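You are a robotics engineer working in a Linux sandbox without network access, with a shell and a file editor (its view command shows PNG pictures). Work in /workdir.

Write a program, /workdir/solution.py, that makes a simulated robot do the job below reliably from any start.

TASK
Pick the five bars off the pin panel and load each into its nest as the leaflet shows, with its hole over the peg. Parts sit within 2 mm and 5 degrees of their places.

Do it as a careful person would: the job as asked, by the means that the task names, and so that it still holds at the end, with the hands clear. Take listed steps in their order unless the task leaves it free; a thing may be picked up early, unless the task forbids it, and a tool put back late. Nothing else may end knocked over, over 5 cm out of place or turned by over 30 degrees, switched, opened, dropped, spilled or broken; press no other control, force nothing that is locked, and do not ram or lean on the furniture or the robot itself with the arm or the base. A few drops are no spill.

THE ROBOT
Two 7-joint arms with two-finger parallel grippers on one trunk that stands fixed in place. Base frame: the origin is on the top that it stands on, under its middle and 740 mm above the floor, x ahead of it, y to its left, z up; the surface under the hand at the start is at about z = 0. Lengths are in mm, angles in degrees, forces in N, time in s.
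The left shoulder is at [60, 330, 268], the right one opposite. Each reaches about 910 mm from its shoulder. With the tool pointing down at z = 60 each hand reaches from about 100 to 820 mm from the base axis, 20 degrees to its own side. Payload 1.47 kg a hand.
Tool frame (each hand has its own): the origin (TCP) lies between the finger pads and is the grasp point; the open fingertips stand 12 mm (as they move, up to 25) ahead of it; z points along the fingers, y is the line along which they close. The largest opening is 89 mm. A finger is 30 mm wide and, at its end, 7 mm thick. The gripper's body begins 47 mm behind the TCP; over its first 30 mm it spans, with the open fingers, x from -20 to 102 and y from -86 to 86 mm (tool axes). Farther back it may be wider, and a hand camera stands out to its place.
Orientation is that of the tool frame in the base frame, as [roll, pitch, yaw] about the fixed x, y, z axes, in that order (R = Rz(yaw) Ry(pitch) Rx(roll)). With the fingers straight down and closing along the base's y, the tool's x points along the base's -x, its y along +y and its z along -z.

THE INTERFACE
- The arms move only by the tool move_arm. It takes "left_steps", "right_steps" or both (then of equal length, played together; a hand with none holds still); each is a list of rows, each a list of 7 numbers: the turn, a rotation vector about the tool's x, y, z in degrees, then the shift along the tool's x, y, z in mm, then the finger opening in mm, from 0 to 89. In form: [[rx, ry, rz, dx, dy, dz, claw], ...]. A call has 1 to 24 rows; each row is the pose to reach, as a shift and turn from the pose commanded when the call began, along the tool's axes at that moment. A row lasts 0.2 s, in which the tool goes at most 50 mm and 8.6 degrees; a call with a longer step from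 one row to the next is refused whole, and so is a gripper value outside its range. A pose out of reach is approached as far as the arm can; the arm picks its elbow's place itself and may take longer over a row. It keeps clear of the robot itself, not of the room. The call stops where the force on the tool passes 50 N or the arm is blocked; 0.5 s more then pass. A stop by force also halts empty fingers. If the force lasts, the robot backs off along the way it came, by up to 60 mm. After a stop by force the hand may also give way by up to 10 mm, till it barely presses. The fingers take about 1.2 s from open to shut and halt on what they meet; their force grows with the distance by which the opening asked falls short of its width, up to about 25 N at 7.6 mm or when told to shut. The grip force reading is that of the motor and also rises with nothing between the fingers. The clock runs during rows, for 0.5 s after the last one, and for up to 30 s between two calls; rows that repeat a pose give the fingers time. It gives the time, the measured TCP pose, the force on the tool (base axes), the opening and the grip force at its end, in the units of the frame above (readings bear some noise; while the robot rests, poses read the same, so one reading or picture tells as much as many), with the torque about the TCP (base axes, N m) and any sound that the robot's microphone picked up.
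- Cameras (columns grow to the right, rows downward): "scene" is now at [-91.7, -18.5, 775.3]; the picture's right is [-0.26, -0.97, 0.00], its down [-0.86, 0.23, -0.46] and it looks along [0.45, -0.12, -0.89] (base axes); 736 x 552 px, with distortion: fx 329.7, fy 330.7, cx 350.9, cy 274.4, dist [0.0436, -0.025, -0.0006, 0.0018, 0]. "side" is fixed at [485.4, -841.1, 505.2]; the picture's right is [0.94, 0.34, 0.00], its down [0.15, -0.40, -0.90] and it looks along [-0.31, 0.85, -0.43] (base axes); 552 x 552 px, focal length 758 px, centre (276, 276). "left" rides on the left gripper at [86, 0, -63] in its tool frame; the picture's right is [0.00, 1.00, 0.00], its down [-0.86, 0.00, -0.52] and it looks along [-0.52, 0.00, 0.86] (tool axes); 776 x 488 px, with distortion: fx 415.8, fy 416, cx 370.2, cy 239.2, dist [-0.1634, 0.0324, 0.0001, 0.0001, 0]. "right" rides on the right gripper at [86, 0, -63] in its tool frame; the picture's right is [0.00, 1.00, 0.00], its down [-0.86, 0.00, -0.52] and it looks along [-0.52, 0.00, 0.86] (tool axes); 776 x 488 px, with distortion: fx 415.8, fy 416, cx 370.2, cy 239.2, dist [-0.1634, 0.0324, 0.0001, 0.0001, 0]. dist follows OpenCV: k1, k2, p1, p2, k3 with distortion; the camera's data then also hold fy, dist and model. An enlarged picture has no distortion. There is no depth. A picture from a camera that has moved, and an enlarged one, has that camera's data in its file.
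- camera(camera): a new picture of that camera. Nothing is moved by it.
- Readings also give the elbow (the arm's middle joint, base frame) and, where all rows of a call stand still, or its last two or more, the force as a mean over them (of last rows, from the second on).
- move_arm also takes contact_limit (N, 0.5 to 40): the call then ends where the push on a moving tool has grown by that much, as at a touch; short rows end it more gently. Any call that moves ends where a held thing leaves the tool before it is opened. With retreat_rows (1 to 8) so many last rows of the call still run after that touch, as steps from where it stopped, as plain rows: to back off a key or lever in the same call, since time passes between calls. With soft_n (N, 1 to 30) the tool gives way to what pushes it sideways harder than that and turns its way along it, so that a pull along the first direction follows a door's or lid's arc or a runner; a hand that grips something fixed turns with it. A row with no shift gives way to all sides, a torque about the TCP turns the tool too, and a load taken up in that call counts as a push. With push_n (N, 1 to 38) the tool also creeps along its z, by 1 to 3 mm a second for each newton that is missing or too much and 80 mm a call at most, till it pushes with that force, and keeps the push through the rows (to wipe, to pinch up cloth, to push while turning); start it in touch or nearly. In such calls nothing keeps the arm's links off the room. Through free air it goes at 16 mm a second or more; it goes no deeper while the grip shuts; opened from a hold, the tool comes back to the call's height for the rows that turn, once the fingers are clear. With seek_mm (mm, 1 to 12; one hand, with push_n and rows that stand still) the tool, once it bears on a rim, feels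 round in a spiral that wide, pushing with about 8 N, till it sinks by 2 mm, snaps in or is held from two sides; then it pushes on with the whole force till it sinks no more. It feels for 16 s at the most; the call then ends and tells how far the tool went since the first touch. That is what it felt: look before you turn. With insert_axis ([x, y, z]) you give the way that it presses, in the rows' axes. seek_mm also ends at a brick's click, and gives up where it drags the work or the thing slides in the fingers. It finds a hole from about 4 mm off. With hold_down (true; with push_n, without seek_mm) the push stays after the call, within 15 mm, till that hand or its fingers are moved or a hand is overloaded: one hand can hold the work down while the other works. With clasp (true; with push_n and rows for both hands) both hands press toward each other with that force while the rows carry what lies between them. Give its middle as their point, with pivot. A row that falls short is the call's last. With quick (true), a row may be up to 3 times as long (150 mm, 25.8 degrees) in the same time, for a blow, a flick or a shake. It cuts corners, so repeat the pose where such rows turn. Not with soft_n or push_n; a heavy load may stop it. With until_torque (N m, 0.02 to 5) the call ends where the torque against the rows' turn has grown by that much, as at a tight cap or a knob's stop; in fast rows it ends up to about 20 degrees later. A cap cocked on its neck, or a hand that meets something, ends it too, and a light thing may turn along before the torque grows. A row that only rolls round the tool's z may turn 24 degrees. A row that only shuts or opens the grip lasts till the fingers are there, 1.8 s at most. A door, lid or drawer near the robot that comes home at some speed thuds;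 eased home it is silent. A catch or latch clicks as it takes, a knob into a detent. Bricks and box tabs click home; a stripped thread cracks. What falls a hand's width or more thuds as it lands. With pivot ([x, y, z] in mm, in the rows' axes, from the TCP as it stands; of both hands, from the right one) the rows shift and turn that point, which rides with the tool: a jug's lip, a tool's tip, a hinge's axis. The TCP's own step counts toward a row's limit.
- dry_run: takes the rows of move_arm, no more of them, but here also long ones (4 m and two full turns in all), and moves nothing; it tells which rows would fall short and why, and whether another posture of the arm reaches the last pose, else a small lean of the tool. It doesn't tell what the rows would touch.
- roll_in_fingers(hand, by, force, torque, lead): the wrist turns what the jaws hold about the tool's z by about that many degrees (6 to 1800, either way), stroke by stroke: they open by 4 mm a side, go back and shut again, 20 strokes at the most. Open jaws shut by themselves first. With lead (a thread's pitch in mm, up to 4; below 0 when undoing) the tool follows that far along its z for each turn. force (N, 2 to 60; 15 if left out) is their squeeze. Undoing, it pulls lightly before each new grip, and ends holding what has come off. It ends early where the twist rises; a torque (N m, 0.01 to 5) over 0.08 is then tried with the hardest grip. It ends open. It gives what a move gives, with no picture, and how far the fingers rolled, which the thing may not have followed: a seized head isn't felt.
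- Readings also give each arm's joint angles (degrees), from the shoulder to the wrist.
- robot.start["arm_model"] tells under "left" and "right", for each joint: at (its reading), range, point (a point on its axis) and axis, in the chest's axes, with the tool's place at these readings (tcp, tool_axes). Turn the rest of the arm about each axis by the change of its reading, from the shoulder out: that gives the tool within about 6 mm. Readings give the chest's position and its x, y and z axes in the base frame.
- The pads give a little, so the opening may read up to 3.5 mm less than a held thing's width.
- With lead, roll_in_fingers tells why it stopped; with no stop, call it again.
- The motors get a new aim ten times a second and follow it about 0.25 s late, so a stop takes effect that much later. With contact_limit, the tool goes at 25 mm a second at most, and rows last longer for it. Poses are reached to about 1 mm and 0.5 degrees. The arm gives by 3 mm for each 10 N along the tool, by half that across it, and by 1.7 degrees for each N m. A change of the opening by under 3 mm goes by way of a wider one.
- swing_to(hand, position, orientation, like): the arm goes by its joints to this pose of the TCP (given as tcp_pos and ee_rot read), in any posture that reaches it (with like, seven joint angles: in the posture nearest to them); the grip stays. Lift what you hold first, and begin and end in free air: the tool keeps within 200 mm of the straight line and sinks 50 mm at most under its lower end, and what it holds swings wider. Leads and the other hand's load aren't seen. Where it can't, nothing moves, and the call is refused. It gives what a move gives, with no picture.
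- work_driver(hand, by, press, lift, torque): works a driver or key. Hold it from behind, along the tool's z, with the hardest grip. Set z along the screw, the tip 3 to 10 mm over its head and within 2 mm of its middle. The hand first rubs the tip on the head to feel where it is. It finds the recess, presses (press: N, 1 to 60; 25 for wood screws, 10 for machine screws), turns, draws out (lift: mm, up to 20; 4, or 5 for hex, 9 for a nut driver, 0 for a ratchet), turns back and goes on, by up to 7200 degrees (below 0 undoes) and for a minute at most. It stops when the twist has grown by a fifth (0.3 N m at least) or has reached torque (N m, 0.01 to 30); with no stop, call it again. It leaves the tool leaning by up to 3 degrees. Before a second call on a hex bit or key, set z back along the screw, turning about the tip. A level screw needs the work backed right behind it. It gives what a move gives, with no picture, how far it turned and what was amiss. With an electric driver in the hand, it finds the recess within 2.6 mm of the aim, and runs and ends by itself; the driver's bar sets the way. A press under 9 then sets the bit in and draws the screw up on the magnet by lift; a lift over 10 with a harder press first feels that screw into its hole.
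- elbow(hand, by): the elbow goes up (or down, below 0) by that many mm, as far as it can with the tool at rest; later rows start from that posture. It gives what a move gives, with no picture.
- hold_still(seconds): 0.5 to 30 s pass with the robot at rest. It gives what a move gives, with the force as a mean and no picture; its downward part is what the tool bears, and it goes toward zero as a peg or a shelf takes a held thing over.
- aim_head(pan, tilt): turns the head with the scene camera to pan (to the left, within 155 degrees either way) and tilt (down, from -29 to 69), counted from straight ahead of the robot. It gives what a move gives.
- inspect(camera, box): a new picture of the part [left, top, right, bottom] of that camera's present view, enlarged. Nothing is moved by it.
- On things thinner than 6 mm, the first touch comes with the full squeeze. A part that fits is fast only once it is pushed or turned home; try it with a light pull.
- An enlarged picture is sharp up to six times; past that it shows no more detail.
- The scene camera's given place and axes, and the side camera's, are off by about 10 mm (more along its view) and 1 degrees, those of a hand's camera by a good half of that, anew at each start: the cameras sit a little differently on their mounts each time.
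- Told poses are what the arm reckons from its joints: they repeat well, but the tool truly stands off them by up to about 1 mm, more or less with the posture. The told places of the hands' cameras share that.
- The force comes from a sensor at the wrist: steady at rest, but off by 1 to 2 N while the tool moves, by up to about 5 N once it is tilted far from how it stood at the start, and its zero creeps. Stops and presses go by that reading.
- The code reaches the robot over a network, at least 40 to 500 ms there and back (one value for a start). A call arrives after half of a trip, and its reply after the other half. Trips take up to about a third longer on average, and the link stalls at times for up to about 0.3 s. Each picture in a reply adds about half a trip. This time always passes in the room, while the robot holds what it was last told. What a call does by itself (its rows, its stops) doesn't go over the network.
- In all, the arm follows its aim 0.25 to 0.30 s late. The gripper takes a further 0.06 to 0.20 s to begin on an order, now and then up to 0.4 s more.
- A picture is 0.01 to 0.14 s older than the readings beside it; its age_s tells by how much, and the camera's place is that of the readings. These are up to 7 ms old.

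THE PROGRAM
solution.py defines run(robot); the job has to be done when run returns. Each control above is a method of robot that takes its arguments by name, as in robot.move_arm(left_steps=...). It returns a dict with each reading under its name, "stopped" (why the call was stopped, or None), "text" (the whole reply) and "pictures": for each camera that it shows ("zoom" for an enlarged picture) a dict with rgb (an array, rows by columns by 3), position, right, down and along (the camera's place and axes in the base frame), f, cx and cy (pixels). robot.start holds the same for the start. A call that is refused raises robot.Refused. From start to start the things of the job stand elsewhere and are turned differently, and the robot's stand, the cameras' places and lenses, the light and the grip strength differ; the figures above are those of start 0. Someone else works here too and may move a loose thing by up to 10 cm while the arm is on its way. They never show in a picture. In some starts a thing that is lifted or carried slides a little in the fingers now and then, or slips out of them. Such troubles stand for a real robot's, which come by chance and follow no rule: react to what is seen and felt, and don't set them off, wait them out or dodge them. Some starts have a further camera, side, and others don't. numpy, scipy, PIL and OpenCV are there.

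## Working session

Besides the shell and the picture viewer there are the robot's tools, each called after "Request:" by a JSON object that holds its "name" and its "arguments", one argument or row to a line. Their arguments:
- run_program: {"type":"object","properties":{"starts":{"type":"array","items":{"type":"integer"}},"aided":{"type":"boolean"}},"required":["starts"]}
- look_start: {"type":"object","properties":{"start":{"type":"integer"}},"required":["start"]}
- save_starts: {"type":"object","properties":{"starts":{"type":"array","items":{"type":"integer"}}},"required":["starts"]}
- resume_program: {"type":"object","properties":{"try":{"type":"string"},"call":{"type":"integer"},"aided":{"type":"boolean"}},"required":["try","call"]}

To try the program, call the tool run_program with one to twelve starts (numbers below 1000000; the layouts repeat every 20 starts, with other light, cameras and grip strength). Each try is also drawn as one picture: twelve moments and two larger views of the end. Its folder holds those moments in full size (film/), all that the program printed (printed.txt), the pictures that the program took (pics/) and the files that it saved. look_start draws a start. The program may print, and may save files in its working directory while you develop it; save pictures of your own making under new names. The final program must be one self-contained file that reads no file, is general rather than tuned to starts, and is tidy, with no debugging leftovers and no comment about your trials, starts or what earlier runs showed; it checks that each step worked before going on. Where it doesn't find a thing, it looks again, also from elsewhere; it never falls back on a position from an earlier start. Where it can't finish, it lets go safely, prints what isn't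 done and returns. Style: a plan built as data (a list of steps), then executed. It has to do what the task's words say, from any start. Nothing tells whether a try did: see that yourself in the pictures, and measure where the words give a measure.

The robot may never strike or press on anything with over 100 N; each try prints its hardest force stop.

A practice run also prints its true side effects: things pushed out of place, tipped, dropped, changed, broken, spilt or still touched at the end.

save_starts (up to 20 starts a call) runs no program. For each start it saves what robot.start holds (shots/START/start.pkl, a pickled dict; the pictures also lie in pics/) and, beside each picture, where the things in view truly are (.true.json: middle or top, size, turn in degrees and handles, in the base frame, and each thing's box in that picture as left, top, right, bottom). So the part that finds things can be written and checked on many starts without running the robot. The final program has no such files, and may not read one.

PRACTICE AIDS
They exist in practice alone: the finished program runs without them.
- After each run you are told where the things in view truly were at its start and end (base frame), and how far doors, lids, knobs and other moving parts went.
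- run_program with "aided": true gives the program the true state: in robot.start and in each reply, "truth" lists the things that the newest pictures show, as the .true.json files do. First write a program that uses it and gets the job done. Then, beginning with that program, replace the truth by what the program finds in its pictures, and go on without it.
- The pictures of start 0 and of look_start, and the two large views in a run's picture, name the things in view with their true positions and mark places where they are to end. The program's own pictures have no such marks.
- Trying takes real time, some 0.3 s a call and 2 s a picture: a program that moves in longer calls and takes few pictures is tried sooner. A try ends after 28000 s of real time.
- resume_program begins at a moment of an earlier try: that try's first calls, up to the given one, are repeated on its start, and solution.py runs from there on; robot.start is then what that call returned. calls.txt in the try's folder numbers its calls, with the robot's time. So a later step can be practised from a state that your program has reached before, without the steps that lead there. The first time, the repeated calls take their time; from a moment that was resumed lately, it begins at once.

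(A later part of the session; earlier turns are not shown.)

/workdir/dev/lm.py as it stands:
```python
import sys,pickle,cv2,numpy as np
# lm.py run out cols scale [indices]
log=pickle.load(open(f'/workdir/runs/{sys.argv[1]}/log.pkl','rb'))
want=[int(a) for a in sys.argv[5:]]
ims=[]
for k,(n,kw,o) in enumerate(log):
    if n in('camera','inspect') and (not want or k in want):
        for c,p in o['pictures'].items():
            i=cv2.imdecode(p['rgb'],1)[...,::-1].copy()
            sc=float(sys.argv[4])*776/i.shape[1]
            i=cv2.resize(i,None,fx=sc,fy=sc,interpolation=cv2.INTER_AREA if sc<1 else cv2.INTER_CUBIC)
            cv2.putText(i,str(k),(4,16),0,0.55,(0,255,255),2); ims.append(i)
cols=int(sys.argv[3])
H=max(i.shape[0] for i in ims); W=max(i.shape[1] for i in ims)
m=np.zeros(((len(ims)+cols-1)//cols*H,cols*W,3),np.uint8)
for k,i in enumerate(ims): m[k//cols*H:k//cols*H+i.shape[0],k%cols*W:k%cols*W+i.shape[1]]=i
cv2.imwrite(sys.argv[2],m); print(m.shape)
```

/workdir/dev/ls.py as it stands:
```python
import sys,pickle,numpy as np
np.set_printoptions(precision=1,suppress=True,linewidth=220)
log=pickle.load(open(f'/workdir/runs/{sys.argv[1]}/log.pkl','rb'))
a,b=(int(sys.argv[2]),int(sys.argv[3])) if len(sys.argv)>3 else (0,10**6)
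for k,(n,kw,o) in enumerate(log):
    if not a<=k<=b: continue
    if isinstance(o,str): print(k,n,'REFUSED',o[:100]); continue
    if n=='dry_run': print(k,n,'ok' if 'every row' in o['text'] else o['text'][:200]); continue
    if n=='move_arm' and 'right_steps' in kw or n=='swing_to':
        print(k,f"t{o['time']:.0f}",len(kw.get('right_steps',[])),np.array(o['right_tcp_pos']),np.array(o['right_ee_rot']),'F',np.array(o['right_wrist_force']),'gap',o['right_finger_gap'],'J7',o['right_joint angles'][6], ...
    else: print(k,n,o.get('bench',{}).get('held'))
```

Request:
{"name": "run_program", "arguments": {
  "starts": [0,1,3,6]
}}

```text
start 0: the program ran to its end; ended at 311 s after 187 calls; force stops 0; side effects: none; picture: runs/012_start0/film.png
truly, at the start (base frame, mm): drilled brass bar middle [209.0, 98.0, 27.0], turned 87.0 degrees; drilled black bar middle [205.0, 195.0, 34.0], turned -90.0 degrees; drilled blue bar middle [205.0, -45.0, 34.0], turned -90.0 degrees; drilled steel bar middle [205.0, 135.0, 34.0], turned 90.0 degrees; drilled red bar middle [201.0, 37.0, 27.0], turned 90.0 degrees; leaflet middle [521.0, -167.0, 133.0], turned -96.0 degrees
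truly, at the end (base frame, mm): drilled brass bar middle [208.0, -155.0, 49.0], turned -90.0 degrees; drilled black bar middle [208.0, -215.0, 49.0], turned -90.0 degrees; drilled blue bar middle [208.0, -275.0, 49.0], turned -90.0 degrees; drilled steel bar middle [208.0, -335.0, 49.0], turned -90.0 degrees; drilled red bar middle [209.0, -395.0, 49.0], turned -90.0 degrees; leaflet middle [521.0, -167.0, 133.0], turned -96.0 degrees
83 [ 0.28 -0.41  0.15  0.05  0.02  0.02]
   hand black [-0.33 -0.03  0.58  0.06  0.54  0.08] 1.0 1.87 [ 0.45 -0.36 -0.15  0.04  0.03  0.  ]
   down -0.9 [-1.24 -0.18 10.55  0.06  0.09 -0.09]
   refit black [-1.64  0.13  0.01  0.01 -0.07  0.78] 0.74 2.13
  pick steel z 33.9 tip [-1.5  0.  -4.5] lean -15 22.0 to [ 207.81 -334.99   48.99]
   refit steel [ 0.3  -0.06  0.03  0.    0.14  0.  ] 1.0 2.21
   refit steel [ 0.04 -0.02 -0.03  0.    0.07  0.02] 1.0 2.44
   grip [-0.7   0.69  0.08  0.02  0.32 -0.09] 13.1
   hand steel [-0.39 -0.25 -0.47  0.07  0.03 -0.13] 0.96 2.18 [-0.37 -0.18  0.13  0.01 -0.   -0.03]
   hand steel [ 0.21  0.01  0.13 -0.05 -0.07  0.25] 0.95 2.09 [-0.11  0.12 -0.02  0.02 -0.01 -0.07]
   down 0.4 [ 3.03  0.24 11.49  0.22  0.01 -0.11]
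   refit steel [ 0.32  0.53  0.02 -0.   -0.01 -0.2 ] 0.97 2.72
  pick red z 26.9 tip [ 0.  0. -2.] lean 0 22.0 to [204.89  14.98  33.92]
   refit red [-0.1   0.2  -0.01 -0.    0.    0.02] 1.0 0.81
   refit red [ 0.03  0.17  0.    0.    0.01 -0.04] 1.0 1.45
   grip [-0.52  0.37 -0.22 -0.19  0.14 -0.32] 12.8
   hand red [ 0.31  0.25 -0.31 -0.12 -0.17 -0.04] 1.0 2.67 [ 0.36 -0.3   0.    0.06 -0.   -0.01]
   hand red [-0.02 -0.01 -0.04  0.15 -0.11  0.01] 1.0 2.83 [ 0.22 -0.38  0.27  0.03 -0.01  0.  ]
   down 0.3 [-0.23  0.27 11.76 -0.21 -0.24 -0.18]
   refit red [ 0.28  0.48 -0.02  0.    0.02  0.27] 1.0 3.01
  pick red z 33.9 tip [ 0.   0.  -4.5] lean -12 22.0 to [ 207.78 -394.99   48.99]
   refit red [ 0.48 -0.04 -0.    0.    0.06  0.03] 1.0 2.54
   refit red [ 0.04  0.05 -0.08  0.   -0.   -0.02] 1.0 2.37
   grip [ 0.06 -0.22  0.49 -0.07  0.1  -0.1 ] 12.8
   hand red [-0.44 -0.2  -0.31  0.07  0.25 -0.1 ] 0.98 1.91 [-0.   -0.37 -0.21  0.02 -0.    0.02]
   hand red [-0.29 -0.03 -0.25 -0.07  0.18 -0.09] 0.99 1.91 [-0.17 -0.33  0.03  0.01 -0.01 -0.01]
   down 1.0 [ 2.8   0.12 12.15  0.02 -0.43  0.05]
   refit red [ 0.66 -0.13  0.   -0.    0.    0.22] 1.0 2.75
  pick brass z 26.9 tip [ 0.  0. -2.] lean 0 22.0 to [ 207.9  -154.99   48.99]
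   refit brass [-0.06 -0.13 -0.   -0.   -0.05 -0.05] 1.0 1.06
   refit brass [-0.09  0.12 -0.04 -0.01 -0.03  0.  ] 1.0 1.18
   grip [-0.12  0.56 -0.36  0.02 -0.08  0.09] 12.8
   hand brass [-0.06  0.21 -0.48  0.29 -0.39  0.05] 1.0 2.67 [ 0.1   0.16  0.01  0.06  0.01 -0.03]
   hand brass [-0.15 -0.05  0.2  -0.05  0.11 -0.09] 0.98 2.63 [ 0.15 -0.23  0.11  0.07  0.01 -0.01]
   down 0.1 [-0.74  0.45 11.63  0.03 -0.04  0.2 ]
   refit brass [ 0.07  0.41  0.04 -0.01 -0.17 -0.22] 0.93 2.47

start 1: the program ran to its end; ended at 400 s after 254 calls; force stops 0; side effects: none; picture: runs/012_start1/film.png
truly, at the start (base frame, mm): drilled brass bar middle [161.0, -158.0, 34.0], turned 135.0 degrees; drilled black bar middle [102.0, -79.0, 27.0], turned -43.0 degrees; drilled blue bar middle [247.0, -240.0, 34.0], turned -45.0 degrees; drilled steel bar middle [120.0, -113.0, 34.0], turned 135.0 degrees; drilled red bar middle [222.0, -212.0, 27.0], turned 136.0 degrees; leaflet middle [427.0, -114.0, 133.0], turned -49.0 degrees
truly, at the end (base frame, mm): drilled brass bar middle [174.0, -172.0, 34.0], turned 100.0 degrees; drilled black bar middle [370.0, -358.0, 49.0], turned -45.0 degrees; drilled blue bar middle [413.0, -401.0, 49.0], turned -45.0 degrees; drilled steel bar middle [455.0, -443.0, 49.0], turned -45.0 degrees; drilled red bar middle [497.0, -487.0, 49.0], turned -45.0 degrees; leaflet middle [427.0, -114.0, 133.0], turned -49.0 degrees
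-0.06  0.06] 0.93 1.29
   grip [-0.01  0.15 -0.05  0.25 -0.05 -0.15] 12.8
   hand steel [-0.63  0.27  0.83  0.17  0.28 -0.06] 1.0 2.49 [ 0.39  0.39  0.35 -0.03  0.01  0.01]
   hand steel [-0.3  -0.   -0.64 -0.22  0.16 -0.05] 1.0 2.6 [ 0.18 -0.25  0.12 -0.01  0.03  0.01]
   down -0.9 [ 0.21 -0.11 10.56 -0.06  0.22 -0.12]
   refit steel [ 0.2  -0.15  0.05  0.   -0.16  0.07] 1.0 2.59
  pick red z 27.0 tip [ 0.   0.  -0.5] lean 6 22.0 to [ 496.88 -486.08   48.98]
   refit red [-0.09  0.09 -0.01  0.    0.03 -0.05] 1.0 1.49
   refit red [-0.01  0.05 -0.03 -0.    0.02 -0.04] 1.0 1.62
   grip [-0.12  0.7  -0.52 -0.01 -0.01  0.05] 12.8
   hand red [ 0.66  0.26 -0.96  0.04 -0.46 -0.06] 1.0 2.51 [-0.14  0.18 -0.18 -0.01 -0.02  0.  ]
   hand red [-0.46  0.03  0.37 -0.01  0.17  0.02] 1.0 2.49 [ 0.11  0.07 -0.03  0.01  0.02  0.03]
   down 0.2 [ 1.58 -0.52 11.64 -0.02  0.02  0.03]
   refit red [-0.72 -0.56  0.01 -0.   -0.01 -0.01] 0.94 2.3
  pick black z 27.0 tip [-7.5  0.  -2. ] lean 0 22.0 to [ 74.31 -74.33  34.01]
   [dry 188] (row 17: joint 7 at its end ; short by 1.0 mm and 38.0 degrees; another posture of the a
   [dry 189] (row 23: joint 2, 4 at its end ; short by 14.0 mm and 151.0 degrees; another posture of 
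   refit black [-0.27  0.27 -0.    0.   -0.03  0.05] 1.0 2.08
   refit black [-0.02  0.01 -0.03  0.   -0.03 -0.01] 1.0 1.97
   grip [ 0.13 -0.02 -0.27  0.01  0.01  0.15] 13.2
   hand black [ 0.36  0.2  -0.31 -0.12 -0.2  -0.13] 1.0 1.28 [ 0.17  0.21  0.27  0.01  0.03 -0.02]
   hand black [ 0.12 -0.01 -0.16  0.09 -0.1   0.03] 1.0 1.33 [-0.33  0.12 -0.21  0.05  0.02 -0.07]
   down 0.2 [ 0.48 -0.21 11.68 -0.13 -0.08  0.1 ]
   refit black [-0.81  0.    0.   -0.01  0.03 -0.1 ] 0.89 2.26
  pick black z 34.0 tip [ 0.  0. -7.] lean 0 22.0 to [ 369.7  -358.7    48.98]
   refit black [ 0.   -0.03 -0.01  0.    0.03 -0.02] 0.93 1.86
   refit black [ 0.03  0.09  0.02  0.   -0.09  0.18] 0.93 1.91
   grip [ 0.04  0.27  0.19  0.02  0.04 -0.  ] 12.8
   [dry 233] (row 17: the arm would meet the robot's body; short by 51.0 mm and 0.0 degrees; another posture of the arm rea
   hand black [-0.02  0.22 -0.11 -0.38 -0.19 -0.11] 1.0 1.78 [ 0.37  0.08  0.05 -0.02 -0.02 -0.02]
   hand black [-0.36  0.04 -1.47  0.29  0.11  0.02] 0.98 1.82 [ 0.21 -0.24 -0.01 -0.03  0.    0.  ]
   hand black [ 0.1   0.03 -0.02  0.94 -0.27  0.01] 0.91 1.69 [-0.01 -0.35  0.08 -0.02  0.01  0.02]
   down 0.2 [-0.29 -0.6  11.68  0.04 -0.3  -0.13]
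   refit black [ 0.07 -0.2   0.04  0.   -0.19  0.14] 0.83 1.71

start 3: the program ran to its end; ended at 452 s after 281 calls; force stops 0; side effects: none; picture: runs/012_start3/film.png
truly, at the start (base frame, mm): drilled brass bar middle [168.0, -182.0, 27.0], turned 125.0 degrees; drilled black bar middle [78.0, -71.0, 34.0], turned -45.0 degrees; drilled blue bar middle [255.0, -232.0, 34.0], turned -44.0 degrees; drilled steel bar middle [102.0, -94.0, 27.0], turned 131.0 degrees; drilled red bar middle [210.0, -222.0, 27.0], turned 141.0 degrees; leaflet middle [410.0, -121.0, 133.0], turned -50.0 degrees
truly, at the end (base frame, mm): drilled brass bar middle [328.0, -316.0, 49.0], turned -45.0 degrees; drilled black bar middle [370.0, -358.0, 49.0], turned -45.0 degrees; drilled blue bar middle [412.0, -401.0, 49.0], turned -45.0 degrees; drilled steel bar middle [455.0, -443.0, 49.0], turned -45.0 degrees; drilled red bar middle [497.0, -486.0, 49.0], turned -45.0 degrees; leaflet middle [410.0, -121.0, 133.0], turned -50.0 degrees
 lean 0 22.0 to [ 495.87 -486.71   48.87]
   refit red [-0.04  0.03  0.02 -0.   -0.05  0.  ] 1.0 1.71
   refit red [-0.09  0.01  0.02 -0.   -0.07 -0.04] 1.0 1.95
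   grip [-0.13 -0.03  0.28 -0.18 -0.07  0.19] 13.3
   hand red [ 0.75  0.01 -0.92  0.19 -0.55  0.06] 1.0 2.45 [ 0.29 -0.17 -0.08  0.14 -0.02 -0.05]
   hand red [-0.41  0.03  0.51  0.42  0.38 -0.01] 1.0 2.47 [ 0.34 -0.39  0.08  0.1  -0.   -0.04]
   down 0.4 [-0.05 -0.15 11.88  0.08 -0.24  0.11]
   refit red [-0.36  0.25  0.03  0.   -0.07 -0.15] 1.0 2.57
  pick steel z 27.0 tip [ 0.  0. -2.] lean 0 22.0 to [ 453.52 -444.21   48.87]
   refit steel [-0.18 -0.11 -0.01  0.    0.02  0.03] 1.0 1.31
   refit steel [ 0.06  0.1   0.03 -0.   -0.12 -0.04] 0.93 1.5
   grip [-0.01  0.36  0.33  0.07 -0.02 -0.19] 13.3
the arm fell short; trying again
  pick steel z 3.0 tip [ 0.  0. -2.] lean 0 22.0 to [ 453.52 -444.21   48.87]
   refit steel [-0.58 -0.42  0.04 -0.   -0.14 -0.02] 1.0 2.95
   refit steel [ 0.09 -0.2   0.04  0.01 -0.12  0.  ] 1.0 2.95
   grip [ 0.15 -0.48  0.4   0.17  0.2  -0.12] 13.3
   hand steel [-0.51  0.01  0.67  0.21  0.67  0.01] 1.0 2.57 [ 0.48  0.05  0.    0.17  0.01 -0.03]
   hand steel [-0.09 -0.    0.14 -0.07  0.12  0.03] 0.79 2.63 [ 0.29 -0.06  0.    0.16 -0.   -0.06]
   down -0.7 [ 0.2  -0.44 10.78  0.02  0.39 -0.09]
   refit steel [ 0.32 -0.46  0.04 -0.   -0.11  0.11] 1.0 2.61
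  pick brass z 26.9 tip [-9.   0.  -0.5] lean 6 22.0 to [ 158.51 -159.45   34.1 ]
   refit brass [-0.14  0.13  0.01 -0.   -0.09 -0.12] 1.0 1.94
   refit brass [-0.04 -0.02  0.   -0.01 -0.11  0.03] 1.0 1.5
   grip [-0.1  -0.05  0.24 -0.13 -0.06  0.27] 13.3
   hand brass [ 0.75 -0.08 -0.4   0.06 -0.33  0.1 ] 1.0 2.58 [ 0.02 -0.14 -0.11  0.01  0.03  0.04]
   hand brass [ 0.35 -0.02 -0.33  0.42 -0.25 -0.  ] 1.0 2.44 [ 0.11  0.09 -0.14  0.03 -0.    0.02]
   down 1.1 [ 1.05 -0.06 12.52 -0.17 -0.45 -0.02]
   refit brass [-0.53 -0.3   0.   -0.   -0.04  0.11] 1.0 0.88
  pick brass z 34.1 tip [ 0.  0. -7.] lean 6 22.0 to [ 326.45 -316.72   48.87]
   refit brass [-0.1   0.01 -0.   -0.   -0.01 -0.  ] 1.0 0.99
   refit brass [-0.1  -0.03 -0.02 -0.   -0.04  0.02] 1.0 1.73
   grip [ 0.02 -0.02  0.09  0.27 -0.09  0.15] 12.8
   hand brass [-0.61  0.    0.63 -0.38  0.36  0.06] 1.0 2.16 [ 0.44 -0.13 -0.1   0.15 -0.03 -0.07]
   hand brass [ 0.24  0.   -0.23  0.26 -0.11 -0.1 ] 1.0 2.15 [ 0.2  -0.18 -0.06  0.14 -0.03 -0.07]
   down -0.6 [ 1.16 -0.21 10.85 -0.25  0.03 -0.14]
   refit brass [ 0.23 -0.07  0.05 -0.   -0.17  0.2 ] 1.0 2.31

start 6: the program ran to its end; ended at 310 s after 179 calls; force stops 0; side effects: none; picture: runs/012_start6/film.png
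truly, at the start (base frame, mm): drilled brass bar middle [193.0, -4.0, 27.0], turned 77.0 degrees; drilled black bar middle [190.0, 97.0, 33.0], turned -85.0 degrees; drilled blue bar middle [205.0, -145.0, 34.0], turned -90.0 degrees; drilled steel bar middle [205.0, 35.0, 34.0], turned 90.0 degrees; drilled red bar middle [213.0, -53.0, 27.0], turned 92.0 degrees; leaflet middle [500.0, -296.0, 133.0], turned -75.0 degrees
truly, at the end (base frame, mm): drilled brass bar middle [208.0, -255.0, 49.0], turned -90.0 degrees; drilled black bar middle [190.0, 97.0, 33.0], turned -85.0 degrees; drilled blue bar middle [207.0, -375.0, 49.0], turned -90.0 degrees; drilled steel bar middle [209.0, -435.0, 49.0], turned -90.0 degrees; drilled red bar middle [208.0, -495.0, 49.0], turned -90.0 degrees; leaflet middle [500.0, -296.0, 133.0], turned -75.0 degrees
nd 9.0 degrees; another posture of the arm reac
   hand steel [-0.38  0.13  0.77  0.08  0.27 -0.01] 1.0 2.6 [0.55 0.07 0.25 0.08 0.05 0.03]
   hand steel [ 0.32  0.01 -0.58 -0.   -0.55  0.01] 0.92 2.63 [ 0.83 -0.4   0.11  0.05  0.05  0.01]
   down -0.2 [-1.96  0.08 11.1   0.   -0.06 -0.15]
   refit steel [ 1.74  0.2   0.02 -0.   -0.06  0.03] 1.0 2.83
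  pick black z 32.5 tip [10.5  0.  -2. ] lean 0 22.0 to [200.55  94.91  34.06]
   [dry 90] (row 18: joint 2, 4 at its end ; short by 34.0 mm and 217.0 degrees; another posture of 
   [dry 91] (row 24: the arm would meet the robot's body; short by 43.0 mm and 256.0 degrees; another posture of the arm r
FAILED the black bar is out of reach
  pick red z 27.0 tip [ 1.5  0.  -2. ] lean 0 18.0 to [ 207.15 -495.15   48.94]
   refit red [-0.2   0.13  0.    0.    0.01 -0.02] 1.0 1.29
   refit red [-0.02  0.05 -0.01  0.   -0.01  0.02] 1.0 1.24
   grip [0.18 0.13 0.08 0.09 0.02 0.19] 12.8
   [dry 109] (row 15: the arm would meet the robot's body; short by 0.0 mm and 9.0 degrees; another posture of the arm reac
   hand red [ 0.45  0.13 -0.76  0.1  -0.49 -0.05] 1.0 2.69 [ 0.79 -0.05  0.19  0.07  0.05  0.02]
   hand red [-0.32  0.04  0.35  0.18  0.24  0.08] 1.0 2.84 [ 0.79 -0.09  0.28  0.02  0.03  0.01]
   down 0.2 [-0.42  0.07 11.75  0.04  0.    0.02]
   refit red [ 0.29 -0.15 -0.   -0.    0.01 -0.16] 0.99 2.51
  pick brass z 26.9 tip [-10.5   0.   -2. ] lean 0 22.0 to [200.43  34.91  34.06]
   refit brass [-0.03 -0.03 -0.01 -0.01 -0.01  0.02] 1.0 1.39
   refit brass [ 0.   -0.11  0.01 -0.   -0.12  0.06] 1.0 1.69
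   grip [ 0.53  0.33 -0.08  0.12 -0.    0.15] 12.8
   hand brass [-0.14  0.08 -0.04  0.25 -0.16 -0.05] 1.0 0.82 [0.01 0.06 0.06 0.01 0.02 0.03]
   hand brass [ 0.22 -0.02 -0.22  0.14 -0.12  0.04] 1.0 0.8 [ 0.79 -0.08 -0.12  0.01  0.05 -0.05]
   down 0.3 [-0.19 -0.3  11.84 -0.18 -0.24 -0.16]
   refit brass [ 0.34 -0.17  0.   -0.   -0.05 -0.06] 1.0 1.39
  pick brass z 34.1 tip [-1.5  0.  -2. ] lean -12 22.0 to [ 207.8  -255.15   48.94]
   refit brass [ 0.45 -0.03  0.01  0.    0.06  0.07] 1.0 2.44
   refit brass [ 0.07 -0.01  0.04 -0.01  0.15 -0.01] 1.0 2.35
   grip [ 0.33  0.08 -0.24  0.12  0.09  0.02] 12.8
   hand brass [ 0.4   0.12  0.37  0.36 -0.23 -0.55] 0.97 2.87 [-0.06 -0.2   0.16 -0.01  0.    0.01]
   hand brass [-0.01 -0.19 -0.02 -0.29  0.03  0.31] 0.95 2.56 [ 0.25  0.08  0.18 -0.02  0.01  0.  ]
   down -0.2 [ 2.81  0.12 10.97 -0.2   0.13 -0.22]
   refit brass [-0.18 -0.01  0.01  0.    0.08  0.41] 0.92 3.03
```

```bash
cd /workdir && for s in 0 1 3 6; do echo == $s; grep -v "^   refit\|^   hand\|^   grip" runs/012_start$s/printed.txt | cut -c1-170; done
```

```text
== 0
['red', 'brass', 'blue', 'black', 'steel']
  pick blue z 34.0 tip [ 0.   0.  -4.5] lean -12 22.0 to [ 207.84 -274.99   48.99]
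   down 0.3 [ 2.68 -0.09 11.54 -0.27 -0.07 -0.08]
  pick black z 33.9 tip [ 0.  0. -7.] lean -9 22.0 to [ 207.87 -214.99   48.99]
   down -0.9 [-1.24 -0.18 10.55  0.06  0.09 -0.09]
  pick steel z 33.9 tip [-1.5  0.  -4.5] lean -15 22.0 to [ 207.81 -334.99   48.99]
   down 0.4 [ 3.03  0.24 11.49  0.22  0.01 -0.11]
  pick red z 26.9 tip [ 0.  0. -2.] lean 0 22.0 to [204.89  14.98  33.92]
   down 0.3 [-0.23  0.27 11.76 -0.21 -0.24 -0.18]
  pick red z 33.9 tip [ 0.   0.  -4.5] lean -12 22.0 to [ 207.78 -394.99   48.99]
   down 1.0 [ 2.8   0.12 12.15  0.02 -0.43  0.05]
  pick brass z 26.9 tip [ 0.  0. -2.] lean 0 22.0 to [ 207.9  -154.99   48.99]
   down 0.1 [-0.74  0.45 11.63  0.03 -0.04  0.2 ]
== 1
['red', 'brass', 'blue', 'black', 'steel']
  pick blue z 34.0 tip [ 0.  0. -7.] lean -3 22.0 to [ 412.09 -401.16   48.98]
   down -0.2 [ 1.58  0.26 11.21 -0.19  0.18 -0.31]
  pick brass z 34.0 tip [ 0.  0. -7.] lean 6 22.0 to [ 327.3  -316.25   48.98]
the brass bar has left the fingers; trying again
  pick brass z 33.4 tip [ 0.  0. -2.] lean -9 22.0 to [ 327.3  -316.25   48.98]
the brass bar is not where it was; trying again
  pick brass z 33.7 tip [ 1.5  0.  -0.5] lean -3 22.0 to [ 327.3  -316.25   48.98]
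the brass bar is not where it was; trying again
  pick brass z 33.8 tip [ 0.  0. -2.] lean -9 22.0 to [ 327.3  -316.25   48.98]
the brass bar is not where it was; trying again
  pick brass z 33.7 tip [ 0.  0. -2.] lean -9 22.0 to [ 327.3  -316.25   48.98]
the brass bar is not where it was; trying again
  pick brass z 33.7 tip [ 0.  0. -2.] lean -9 22.0 to [ 327.3  -316.25   48.98]
the brass bar is not where it was; trying again
  pick brass z 33.8 tip [ 0.  0. -2.] lean -9 22.0 to [ 327.3  -316.25   48.98]
the brass bar is not where it was; trying again
  pick brass z 33.7 tip [ 0.  0. -2.] lean -9 22.0 to [ 327.3  -316.25   48.98]
the brass bar is not where it was; trying again
FAILED the brass bar is not in its nest
  pick steel z 33.9 tip [ 0.  0. -7.] lean 0 22.0 to [ 454.49 -443.62   48.98]
   down -0.9 [ 0.21 -0.11 10.56 -0.06  0.22 -0.12]
  pick red z 27.0 tip [ 0.   0.  -0.5] lean 6 22.0 to [ 496.88 -486.08   48.98]
   down 0.2 [ 1.58 -0.52 11.64 -0.02  0.02  0.03]
  pick black z 27.0 tip [-7.5  0.  -2. ] lean 0 22.0 to [ 74.31 -74.33  34.01]
   [dry 188] (row 17: joint 7 at its end ; short by 1.0 mm and 38.0 degrees; another posture of the a
   [dry 189] (row 23: joint 2, 4 at its end ; short by 14.0 mm and 151.0 degrees; another posture of 
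   down 0.2 [ 0.48 -0.21 11.68 -0.13 -0.08  0.1 ]
  pick black z 34.0 tip [ 0.  0. -7.] lean 0 22.0 to [ 369.7  -358.7    48.98]
   [dry 233] (row 17: the arm would meet the robot's body; short by 51.0 mm and 0.0 degrees; another posture of the arm rea
   down 0.2 [-0.29 -0.6  11.68  0.04 -0.3  -0.13]
== 3
['red', 'brass', 'blue', 'black', 'steel']
  pick black z 34.0 tip [ 0.  0. -7.] lean 0 22.0 to [ 368.8  -359.22   48.87]
   down 0.0 [-0.59 -0.54 11.5  -0.13 -0.11  0.25]
  pick blue z 34.0 tip [-7.5  0.  -7. ] lean -3 22.0 to [ 250.3 -237.4   34.1]
   down 0.5 [ 0.53 -0.17 11.97  0.25  0.12  0.01]
  pick blue z 34.1 tip [-1.5  0.  -7. ] lean -3 22.0 to [ 411.16 -401.72   48.87]
   down 0.0 [ 0.8   0.06 11.51 -0.13  0.18 -0.16]
  pick red z 27.0 tip [-9.   0.  -0.5] lean 6 22.0 to [ 200.86 -201.95   34.1 ]
the red bar cannot be made out in the fingers; trying again
  pick red z 3.0 tip [ 0.  0. -2.] lean 0 22.0 to [ 495.87 -486.71   48.87]
   down 0.4 [-0.05 -0.15 11.88  0.08 -0.24  0.11]
  pick steel z 27.0 tip [ 0.  0. -2.] lean 0 22.0 to [ 453.52 -444.21   48.87]
the arm fell short; trying again
  pick steel z 3.0 tip [ 0.  0. -2.] lean 0 22.0 to [ 453.52 -444.21   48.87]
   down -0.7 [ 0.2  -0.44 10.78  0.02  0.39 -0.09]
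  pick brass z 26.9 tip [-9.   0.  -0.5] lean 6 22.0 to [ 158.51 -159.45   34.1 ]
   down 1.1 [ 1.05 -0.06 12.52 -0.17 -0.45 -0.02]
  pick brass z 34.1 tip [ 0.  0. -7.] lean 6 22.0 to [ 326.45 -316.72   48.87]
   down -0.6 [ 1.16 -0.21 10.85 -0.25  0.03 -0.14]
== 6
['red', 'brass', 'blue', 'black', 'steel']
  pick blue z 34.0 tip [ 0.   0.  -4.5] lean -12 22.0 to [ 207.47 -375.15   48.94]
   down -0.5 [ 2.87 -0.04 10.65  0.21  0.1   0.33]
  pick steel z 33.9 tip [ 0.  0. -7.] lean -9 22.0 to [ 207.31 -435.15   48.94]
the steel bar has shifted; trying again
  pick steel z 33.8 tip [ 0.   0.  -4.5] lean -9 22.0 to [ 207.31 -435.15   48.94]
   [dry 73] (row 13: the arm would meet the robot's body; short by 0.0 mm and 9.0 degrees; another posture of the arm reac
   down -0.2 [-1.96  0.08 11.1   0.   -0.06 -0.15]
  pick black z 32.5 tip [10.5  0.  -2. ] lean 0 22.0 to [200.55  94.91  34.06]
   [dry 90] (row 18: joint 2, 4 at its end ; short by 34.0 mm and 217.0 degrees; another posture of 
   [dry 91] (row 24: the arm would meet the robot's body; short by 43.0 mm and 256.0 degrees; another posture of the arm r
FAILED the black bar is out of reach
  pick red z 27.0 tip [ 1.5  0.  -2. ] lean 0 18.0 to [ 207.15 -495.15   48.94]
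   [dry 109] (row 15: the arm would meet the robot's body; short by 0.0 mm and 9.0 degrees; another posture of the arm reac
   down 0.2 [-0.42  0.07 11.75  0.04  0.    0.02]
  pick brass z 26.9 tip [-10.5   0.   -2. ] lean 0 22.0 to [200.43  34.91  34.06]
   down 0.3 [-0.19 -0.3  11.84 -0.18 -0.24 -0.16]
  pick brass z 34.1 tip [-1.5  0.  -2. ] lean -12 22.0 to [ 207.8  -255.15   48.94]
   down -0.2 [ 2.81  0.12 10.97 -0.2   0.13 -0.22]
```

```bash
cd /workdir && sed -n 8,24p runs/012_start1/printed.txt | cut -c1-170; python dev/ls.py 012_start1 42 80 | cut -c1-170; ls -la --time-style=full-iso runs/012_start*/log.pkl
```

```text
   down -0.2 [ 1.58  0.26 11.21 -0.19  0.18 -0.31]
   refit blue [ 0.37 -0.42  0.01 -0.01  0.1   0.28] 0.94 2.13
  pick brass z 34.0 tip [ 0.  0. -7.] lean 6 22.0 to [ 327.3  -316.25   48.98]
   refit brass [-0.14  0.02  0.    0.   -0.02  0.02] 0.99 1.03
   refit brass [-0.1   0.04 -0.02  0.01 -0.02 -0.  ] 0.99 1.34
   grip [ 0.14  0.06 -0.01  0.15  0.19 -0.25] 12.8
the brass bar has left the fingers; trying again
  pick brass z 33.4 tip [ 0.  0. -2.] lean -9 22.0 to [ 327.3  -316.25   48.98]
   refit brass [ 0.13  0.29  0.01 -0.    0.    0.14] 0.93 0.0
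the brass bar is not where it was; trying again
  pick brass z 33.7 tip [ 1.5  0.  -0.5] lean -3 22.0 to [ 327.3  -316.25   48.98]
   refit brass [ 1.55  0.09 -0.   -0.    0.02  0.06] 0.93 0.0
the brass bar is not where it was; trying again
  pick brass z 33.8 tip [ 0.  0. -2.] lean -9 22.0 to [ 327.3  -316.25   48.98]
   refit brass [ 0.08  0.17  0.01 -0.01 -0.01  0.04] 0.95 0.0
the brass bar is not where it was; trying again
  pick brass z 33.7 tip [ 0.  0. -2.] lean -9 22.0 to [ 327.3  -316.25   48.98]
42 t64 14 [ 414.1 -399.8   67.1] [179.8   2.9  45.4] F [-2.   0.2  5.1] gap 12.8 J7 -50.9 CL 
43 t66 1 [ 414.1 -399.8   67. ] [179.9   2.9  45.4] F [0.1 0.  0.1] gap 22.0 J7 -51.0  
44 t67 4 [ 413.  -400.1   80.8] [179.8   2.9  45.4] F [0.  0.  0.1] gap 22.0 J7 -50.3  
45 t68 3 [ 412.9 -399.9  115. ] [179.8   2.9  45.4] F [-0.2 -0.1  0.1] gap 22.0 J7 -49.2  
46 camera None
47 dry_run ok
48 t73 14 [ 163.3 -156.2  109.8] [-180.     6.2   44.2] F [-0.1 -0.1  0.1] gap 22.0 J7 1.1  
49 camera None
50 t76 7 [ 163.7 -155.8   66.4] [-179.9    6.3   44.2] F [ 0.  -0.2 -0.5] gap 22.0 J7 0.7  
51 t77 3 [ 163.7 -155.9   66.7] [-179.9    6.2   44.2] F [ 0.4 -0.1  0.2] gap 22.0 J7 0.7  
52 camera None
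53 t81 16 [ 163.8 -155.9   51.7] [-179.9    6.2   44.2] F [0.2 0.1 0.1] gap 22.0 J7 0.6 CL 
54 t83 1 [ 163.8 -155.8   51.6] [-179.9    6.2   44.7] F [ 0.1  0.8 -0.2] gap 12.8 J7 0.2  
55 t84 4 [ 163.6 -156.2   67.9] [-179.9    6.2   44.7] F [-0.2 -0.1 -0.6] gap 12.8 J7 0.4  
56 t86 4 [ 163.3 -156.5  112.4] [-179.9    6.1   44.7] F [-0.1 -0.1  0. ] gap 0.0 J7 0.7  
57 t87 1 [ 163.3 -156.5  112.3] [-179.9    6.2   44.7] F [0.2 0.  0.1] gap 22.0 J7 0.7  
58 dry_run ok
59 t89 4 [ 127.6 -128.2  187.2] [179.7   3.7  59.1] F [0.  0.  0.2] gap 88.8 J7 -3.0  
60 camera None
61 dry_run ok
62 t91 4 [ 203.4 -188.2  187. ] [-177.7   -0.5   58.8] F [ 0.1  0.2 -0.1] gap 88.8 J7 -19.2  
63 camera None
64 dry_run ok
65 t98 13 [ 171.2 -163.9  112.3] [157.2  -0.5   8.3] F [0.  0.1 0.3] gap 21.6 J7 44.2  
66 camera None
67 t100 1 [ 171.4 -163.9  112.7] [157.4  -0.5   8.3] F [-0.1  0.   0.2] gap 21.6 J7 44.1  
68 dry_run ok
69 t103 12 [ 140.5 -139.9  187.9] [179.9   4.   54.4] F [-0.1  0.2  0.4] gap 88.8 J7 -3.2  
70 camera None
71 dry_run ok
72 t106 4 [ 213.2 -206.3  186.9] [-177.6    0.1   54.1] F [ 0.   0.1 -0.4] gap 88.8 J7 -19.5  
73 camera None
74 dry_run ok
75 t113 13 [ 172.1 -162.3  113.8] [155.8   4.9   6. ] F [ 0.2 -0.4 -0.2] gap 21.6 J7 43.6  
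76 camera None
77 t114 1 [ 172.4 -162.4  114.1] [156.    4.9   6. ] F [-0.4 -0.1  0.1] gap 21.6 J7 43.4  
78 dry_run ok
79 t118 11 [ 141.1 -140.5  187.6] [180.    3.7  54.3] F [-0.2 -0.4  0.5] gap 88.8 J7 -3.9  
80 camera None
-rw-r--r-- 1 agent agent 23640445 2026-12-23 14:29:19.813665916 +0000 runs/012_start0/log.pkl
-rw-r--r-- 1 agent agent 42098883 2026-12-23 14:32:22.779812848 +0000 runs/012_start1/log.pkl
-rw-r--r-- 1 agent agent 31031834 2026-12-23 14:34:02.711808360 +0000 runs/012_start3/log.pkl
-rw-r--r-- 1 agent agent 20378145 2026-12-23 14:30:09.531818832 +0000 runs/012_start6/log.pkl
```

```bash
cd /workdir && python dev/lm.py 012_start1 dev/a.png 2 1.0 52 60 63 66
```

```text
(976, 1552, 3)
```

View /workdir/dev/a.png

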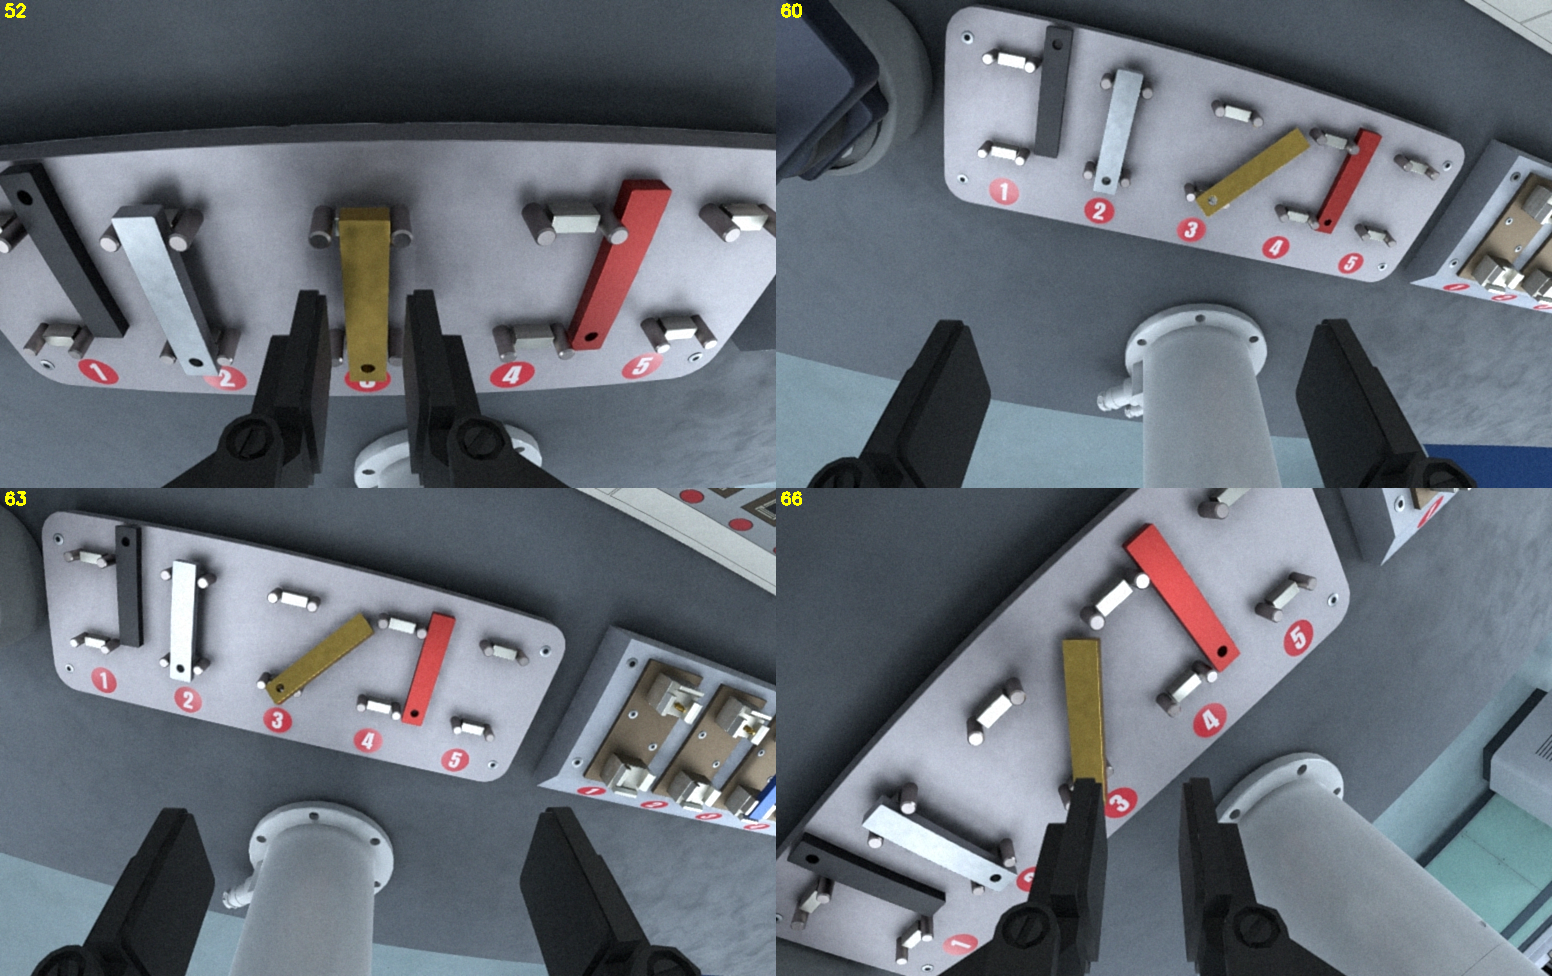

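```bash
cd /workdir && grep -n -B6 -A2 "trying again" runs/012_start3/printed.txt | cut -c1-170; python dev/ls.py 012_start3 95 200 | cut -c1-170 | grep -v "dry_run ok"
```

```text
25-   refit blue [ 0.13 -0.11  0.02 -0.    0.04  0.5 ] 0.94 2.23
26-  pick red z 27.0 tip [-9.   0.  -0.5] lean 6 22.0 to [ 200.86 -201.95   34.1 ]
27-   refit red [-0.11  0.19  0.01 -0.   -0.02 -0.08] 1.0 2.08
28-   refit red [-0.01  0.03 -0.01 -0.    0.02  0.02] 1.0 2.24
29-   grip [ 0.14  0.38 -0.41  0.24  0.19  0.21] 12.8
30-   hand red [ 0.02 -0.02 -0.45  0.33 -0.19  0.11] 1.0 0.55 [-0.25 -0.06  0.26 -0.01 -0.02  0.04]
31:the red bar cannot be made out in the fingers; trying again
32-  pick red z 3.0 tip [ 0.  0. -2.] lean 0 22.0 to [ 495.87 -486.71   48.87]
33-   refit red [-0.04  0.03  0.02 -0.   -0.05  0.  ] 1.0 1.71
--
38-   down 0.4 [-0.05 -0.15 11.88  0.08 -0.24  0.11]
39-   refit red [-0.36  0.25  0.03  0.   -0.07 -0.15] 1.0 2.57
40-  pick steel z 27.0 tip [ 0.  0. -2.] lean 0 22.0 to [ 453.52 -444.21   48.87]
41-   refit steel [-0.18 -0.11 -0.01  0.    0.02  0.03] 1.0 1.31
42-   refit steel [ 0.06  0.1   0.03 -0.   -0.12 -0.04] 0.93 1.5
43-   grip [-0.01  0.36  0.33  0.07 -0.02 -0.19] 13.3
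44:the arm fell short; trying again
45-  pick steel z 3.0 tip [ 0.  0. -2.] lean 0 22.0 to [ 453.52 -444.21   48.87]
46-   refit steel [-0.58 -0.42  0.04 -0.   -0.14 -0.02] 1.0 2.95
95 t142 15 [ 250.2 -236.6   52.5] [179.9   3.2  45. ] F [-0.4 -0.1  0.5] gap 21.9 J7 -21.4 CL 
96 t143 1 [ 250.1 -236.6   51.5] [179.9   2.7  45. ] F [-0.4  0.   0.6] gap 12.8 J7 -21.6  
97 t144 4 [ 250.3 -236.8   68.5] [-179.7    3.    45. ] F [-0.1 -0.1  0. ] gap 12.8 J7 -22.0  
98 t146 4 [ 250.6 -237.1  112.8] [-179.9    2.8   45. ] F [-0.3  0.1  0.4] gap 12.8 J7 -22.2  
100 t149 10 [ 410.6 -401.7  107.4] [-179.9    2.8   45. ] F [-0.3  0.2  0.4] gap 12.8 J7 -50.6  
101 camera blue
102 inspect blue
103 t151 5 [ 410.9 -401.3   78. ] [179.7   2.4  45. ] F [-0.3  0.   0.4] gap 12.8 J7 -51.2  
104 camera blue
105 inspect blue
106 t156 14 [ 411.2 -401.4   66.5] [179.7   2.4  45. ] F [-0.2  0.4  1.2] gap 12.8 J7 -51.5 CL stopped in row 14 (right hand)
107 t157 1 [ 411.1 -401.4   66.4] [179.7   2.4  45. ] F [-0.5  0.1  0.4] gap 21.9 J7 -51.5  
108 t158 4 [ 411.  -401.4   83.1] [179.7   2.4  45. ] F [-0.2  0.   0.3] gap 21.9 J7 -51.0  
109 t159 3 [ 410.9 -401.4  116.2] [179.7   2.4  45. ] F [-0.3  0.1  0.3] gap 21.9 J7 -50.4  
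110 camera None
112 t163 11 [ 217.1 -213.1  110.2] [-179.9    6.2   50.3] F [0.  0.  0.3] gap 21.9 J7 -19.3  
113 camera None
114 t165 7 [ 217.7 -213.    66.6] [-179.8    6.2   50.3] F [-0.4  0.1  0.4] gap 21.9 J7 -19.1  
115 t167 3 [ 216.5 -212.5   66.1] [-179.8    6.2   50.3] F [-0.2  0.2  0.3] gap 21.9 J7 -18.9  
116 t168 3 [ 217.4 -213.3   66.6] [-179.8    6.2   50.3] F [-0.2  0.1  0.4] gap 21.9 J7 -19.1  
117 camera None
118 t170 3 [ 217.4 -213.3   65.9] [-179.8    6.2   50.3] F [-0.3  0.1  0.4] gap 21.9 J7 -19.1  
119 t171 3 [ 216.7 -213.5   65.3] [-179.8    6.2   50.3] F [-0.2  0.1  0.3] gap 21.9 J7 -19.0  
120 t174 15 [ 216.9 -212.8   51.5] [-179.8    6.2   50.3] F [-0.4  0.   0.3] gap 21.9 J7 -18.8 CL 
121 t176 1 [ 216.9 -212.9   51.5] [-179.8    6.2   50.3] F [-0.3  0.1  0.7] gap 12.8 J7 -18.8  
122 t178 4 [ 216.9 -213.2   67.7] [-179.8    6.1   50.3] F [-0.1  0.1  0.1] gap 12.8 J7 -19.0  
123 t179 4 [ 216.5 -213.4  112.8] [-179.8    6.1   50.3] F [-0.2  0.   0.4] gap 12.8 J7 -19.2  
125 t180 2 [ 209.  -193.4  101.4] [179.7   6.2  45.1] F [-0.2 -0.2  0.5] gap 12.8 J7 -11.4  
126 camera red
127 inspect red
128 t182 1 [ 208.8 -193.4  112.8] [179.8   6.2  45.1] F [0.  0.  0.2] gap 12.8 J7 -11.5  
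130 t185 11 [148.8  26.7  75.2] [180.    6.   45.1] F [0.  0.  0.3] gap 12.8 J7 26.0  
131 t190 24 [149.   26.5  39.4] [180.    6.   45.1] F [-0.1  0.1  0.5] gap 12.8 J7 31.6 CL 
132 t193 13 [149.4  26.9  27.6] [180.    6.   45.1] F [0.  0.  0.9] gap 12.8 J7 33.8 CL stopped in row 11 (right hand)
133 t194 1 [148.7  26.3  27.5] [180.    6.   45.1] F [-0.1  0.   0.6] gap 21.9 J7 33.8  
134 t196 8 [148.7  26.7 112.4] [180.    6.   45.1] F [-0.2 -0.1  0.4] gap 21.9 J7 22.1  
136 t198 5 [107.1  44.2 187.4] [179.9   4.1  76. ] F [-0.2 -0.2  0.5] gap 88.7 J7 -2.7  
137 camera None
139 t200 4 [186.  -10.8 184.9] [-179.9   -7.7   75.9] F [-0.5  0.2  0.7] gap 88.7 J7 -22.4  
140 camera None
142 t206 6 [139.8  18.7  83.4] [179.8   0.3  44.8] F [-0.4  0.   0.8] gap 22.4 J7 24.1  
143 camera None
144 t209 6 [140.7  18.3  40.7] [179.8   0.2  44.9] F [-0.4  0.1  0.7] gap 22.4 J7 34.8  
145 camera None
146 t213 16 [140.8  18.5  26.2] [179.8   0.1  44.9] F [-0.3  0.1  0.5] gap 22.4 J7 40.4 CL 
147 t215 1 [140.8  18.3  25.3] [179.8   0.1  44.9] F [-0.4  0.   0.6] gap 13.3 J7 40.8  
148 t216 4 [140.7  18.3  41.6] [179.9   0.1  44.9] F [-0.3  0.1  0.4] gap 13.3 J7 34.6  
149 t218 6 [141.   18.6 112.4] [179.9   0.1  44.9] F [-0.3 -0.1  0.2] gap 12.8 J7 19.5  
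151 t224 24 [141.4  18.5 112.1] [ 179.9   -0.2 -109.1] F [-0.5 -0.1  0.5] gap 12.8 J7 154.7  
152 t229 24 [ 450.1 -421.3  113. ] [ 179.9   -0.1 -134.8] F [-0.6  0.   0.5] gap 12.8 J7 119.5  
153 t230 3 [ 496.  -486.9  113.3] [ 180.    -0.1 -135.3] F [-0.4 -0.3  0.4] gap 12.8 J7 120.9  
154 camera red
155 inspect red
156 t233 5 [ 495.6 -485.9   83.5] [-179.7   -0.6 -135.4] F [-0.3 -0.1  0.4] gap 12.8 J7 124.2  
157 t234 3 [ 495.6 -486.9   83.7] [ 179.8   -0.6 -135.3] F [-0.4 -0.1  0.4] gap 12.8 J7 123.7  
158 camera red
159 inspect red
160 t236 3 [ 496.1 -486.3   83.3] [-179.4   -0.1 -135.3] F [-0.3 -0.1  0.5] gap 12.8 J7 123.6  
161 t237 3 [ 494.9 -486.1   82.8] [-179.4   -0.1 -135.3] F [-0.5 -0.1  0.4] gap 12.8 J7 123.4  
162 t238 3 [ 496.3 -486.    84. ] [-179.4   -0.1 -135.3] F [-0.5 -0.1  0.5] gap 12.8 J7 123.4  
163 t240 3 [ 495.5 -486.5   83.1] [-179.4   -0.1 -135.3] F [-0.4 -0.2  0.3] gap 12.8 J7 123.3  
164 t243 14 [ 495.8 -486.3   71.4] [-179.4    0.  -135.3] F [-2.   0.1  5.1] gap 12.8 J7 124.2 CL 
165 t245 1 [ 495.7 -486.1   71.4] [-179.4   -0.1 -135.3] F [-0.5 -0.1  0.6] gap 21.9 J7 124.3  
166 t246 4 [ 494.9 -486.    85.1] [-179.4   -0.1 -135.3] F [-0.5 -0.2  0.2] gap 21.9 J7 123.0  
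167 t248 3 [ 496.  -485.8  119.3] [-179.4    0.  -135.3] F [-0.2 -0.3  0.6] gap 21.9 J7 120.3  
168 camera None
170 t254 24 [ 495.8 -485.8  119. ] [-179.9    0.    15.4] F [-0.4  0.   0.6] gap 21.9 J7 -28.3  
171 t259 24 [100.  -95.1 112.3] [-180.     0.2   40.6] F [-0.3  0.   0.5] gap 21.9 J7 2.3  
172 t260 1 [ 99.9 -95.2 108.3] [-179.8    0.2   40.6] F [-0.5  0.   0.6] gap 21.9 J7 2.0  
173 camera None
174 t263 7 [100.8 -94.8  65.2] [-179.9    0.2   40.6] F [-0.5  0.1  0.8] gap 21.9 J7 11.9  
175 t264 3 [101.9 -94.4  64.7] [-179.9    0.2   40.6] F [-0.3 -0.1  0.7] gap 21.9 J7 11.8  
176 camera None
177 t269 16 [101.7 -94.5  49. ] [-179.9    0.2   40.6] F [-0.4 -0.3  0.8] gap 21.9 J7 14.4 CL stopped in row 16 (right hand)
178 t270 1 [101.7 -94.4  49.1] [-179.9    0.1   40.6] F [-0.4 -0.1  0.7] gap 13.3 J7 14.4  
179 t272 4 [101.9 -94.7  65.2] [-179.9    0.2   40.6] F [-0.4 -0.1  0.1] gap 13.3 J7 14.5  
180 t273 4 [101.5 -95.4 112.4] [-179.9    0.2   40.6] F [-0.4  0.   0. ] gap 13.3 J7 15.3  
182 t279 24 [102.1 -95.2 111.7] [-179.8    0.2 -109.8] F [-0.3 -0.2  0. ] gap 12.8 J7 146.7  
183 t281 22 [ 136.1 -128.7  112.3] [-180.     0.1 -135.2] F [-0.6  0.2 -0.1] gap 12.8 J7 168.4  
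185 t287 24 [ 136.  -128.9  112. ] [-180.     0.2   19. ] F [-0.3  0.1 -0.1] gap 12.8 J7 36.4  
186 t292 24 [ 135.7 -129.2  111.9] [-179.9   -0.2  173.3] F [-0.4 -0.3  0. ] gap 12.8 J7 -94.0  
187 t296 16 [156.3  31.6  74.7] [-180.     0.  -135.4] F [-0.5  0.   0.1] gap 12.8 J7 -147.9  
188 t301 24 [156.2  31.3  39.2] [-180.     0.  -135.4] F [-0.4 -0.1  0.2] gap 12.8 J7 -153.5 CL 
189 t304 13 [156.2  31.6  25. ] [-180.     0.  -135.4] F [-0.4  0.3  1. ] gap 12.8 J7 -156.2 CL stopped in row 12 (right hand)
190 t306 1 [156.1  31.4  25. ] [ 180.    -0.1 -135.2] F [-0.5  0.   0.6] gap 21.9 J7 -156.5  
191 t308 8 [156.1  30.9 112.4] [ 179.9    0.  -135.2] F [-0.4  0.1  0.6] gap 21.9 J7 -145.1  
193 t314 24 [156.3  31.7 111.6] [-179.9    4.    75.3] F [-0.4 -0.1  0.5] gap 88.7 J7 0.7  
194 t315 4 [113.1  48.4 187.4] [180.    4.   75.4] F [-0.4  0.2  0.3] gap 88.7 J7 7.2  
195 camera None
197 t317 4 [192.4  -6.8 184.9] [-179.8   -7.9   75.3] F [-0.8  0.1  0.7] gap 88.7 J7 -1.8  
198 camera None
200 t328 24 [192.4  -6.7 185.6] [-179.8   -0.1 -135.1] F [-0.8  0.   0.6] gap 21.6 J7 -139.6  
```

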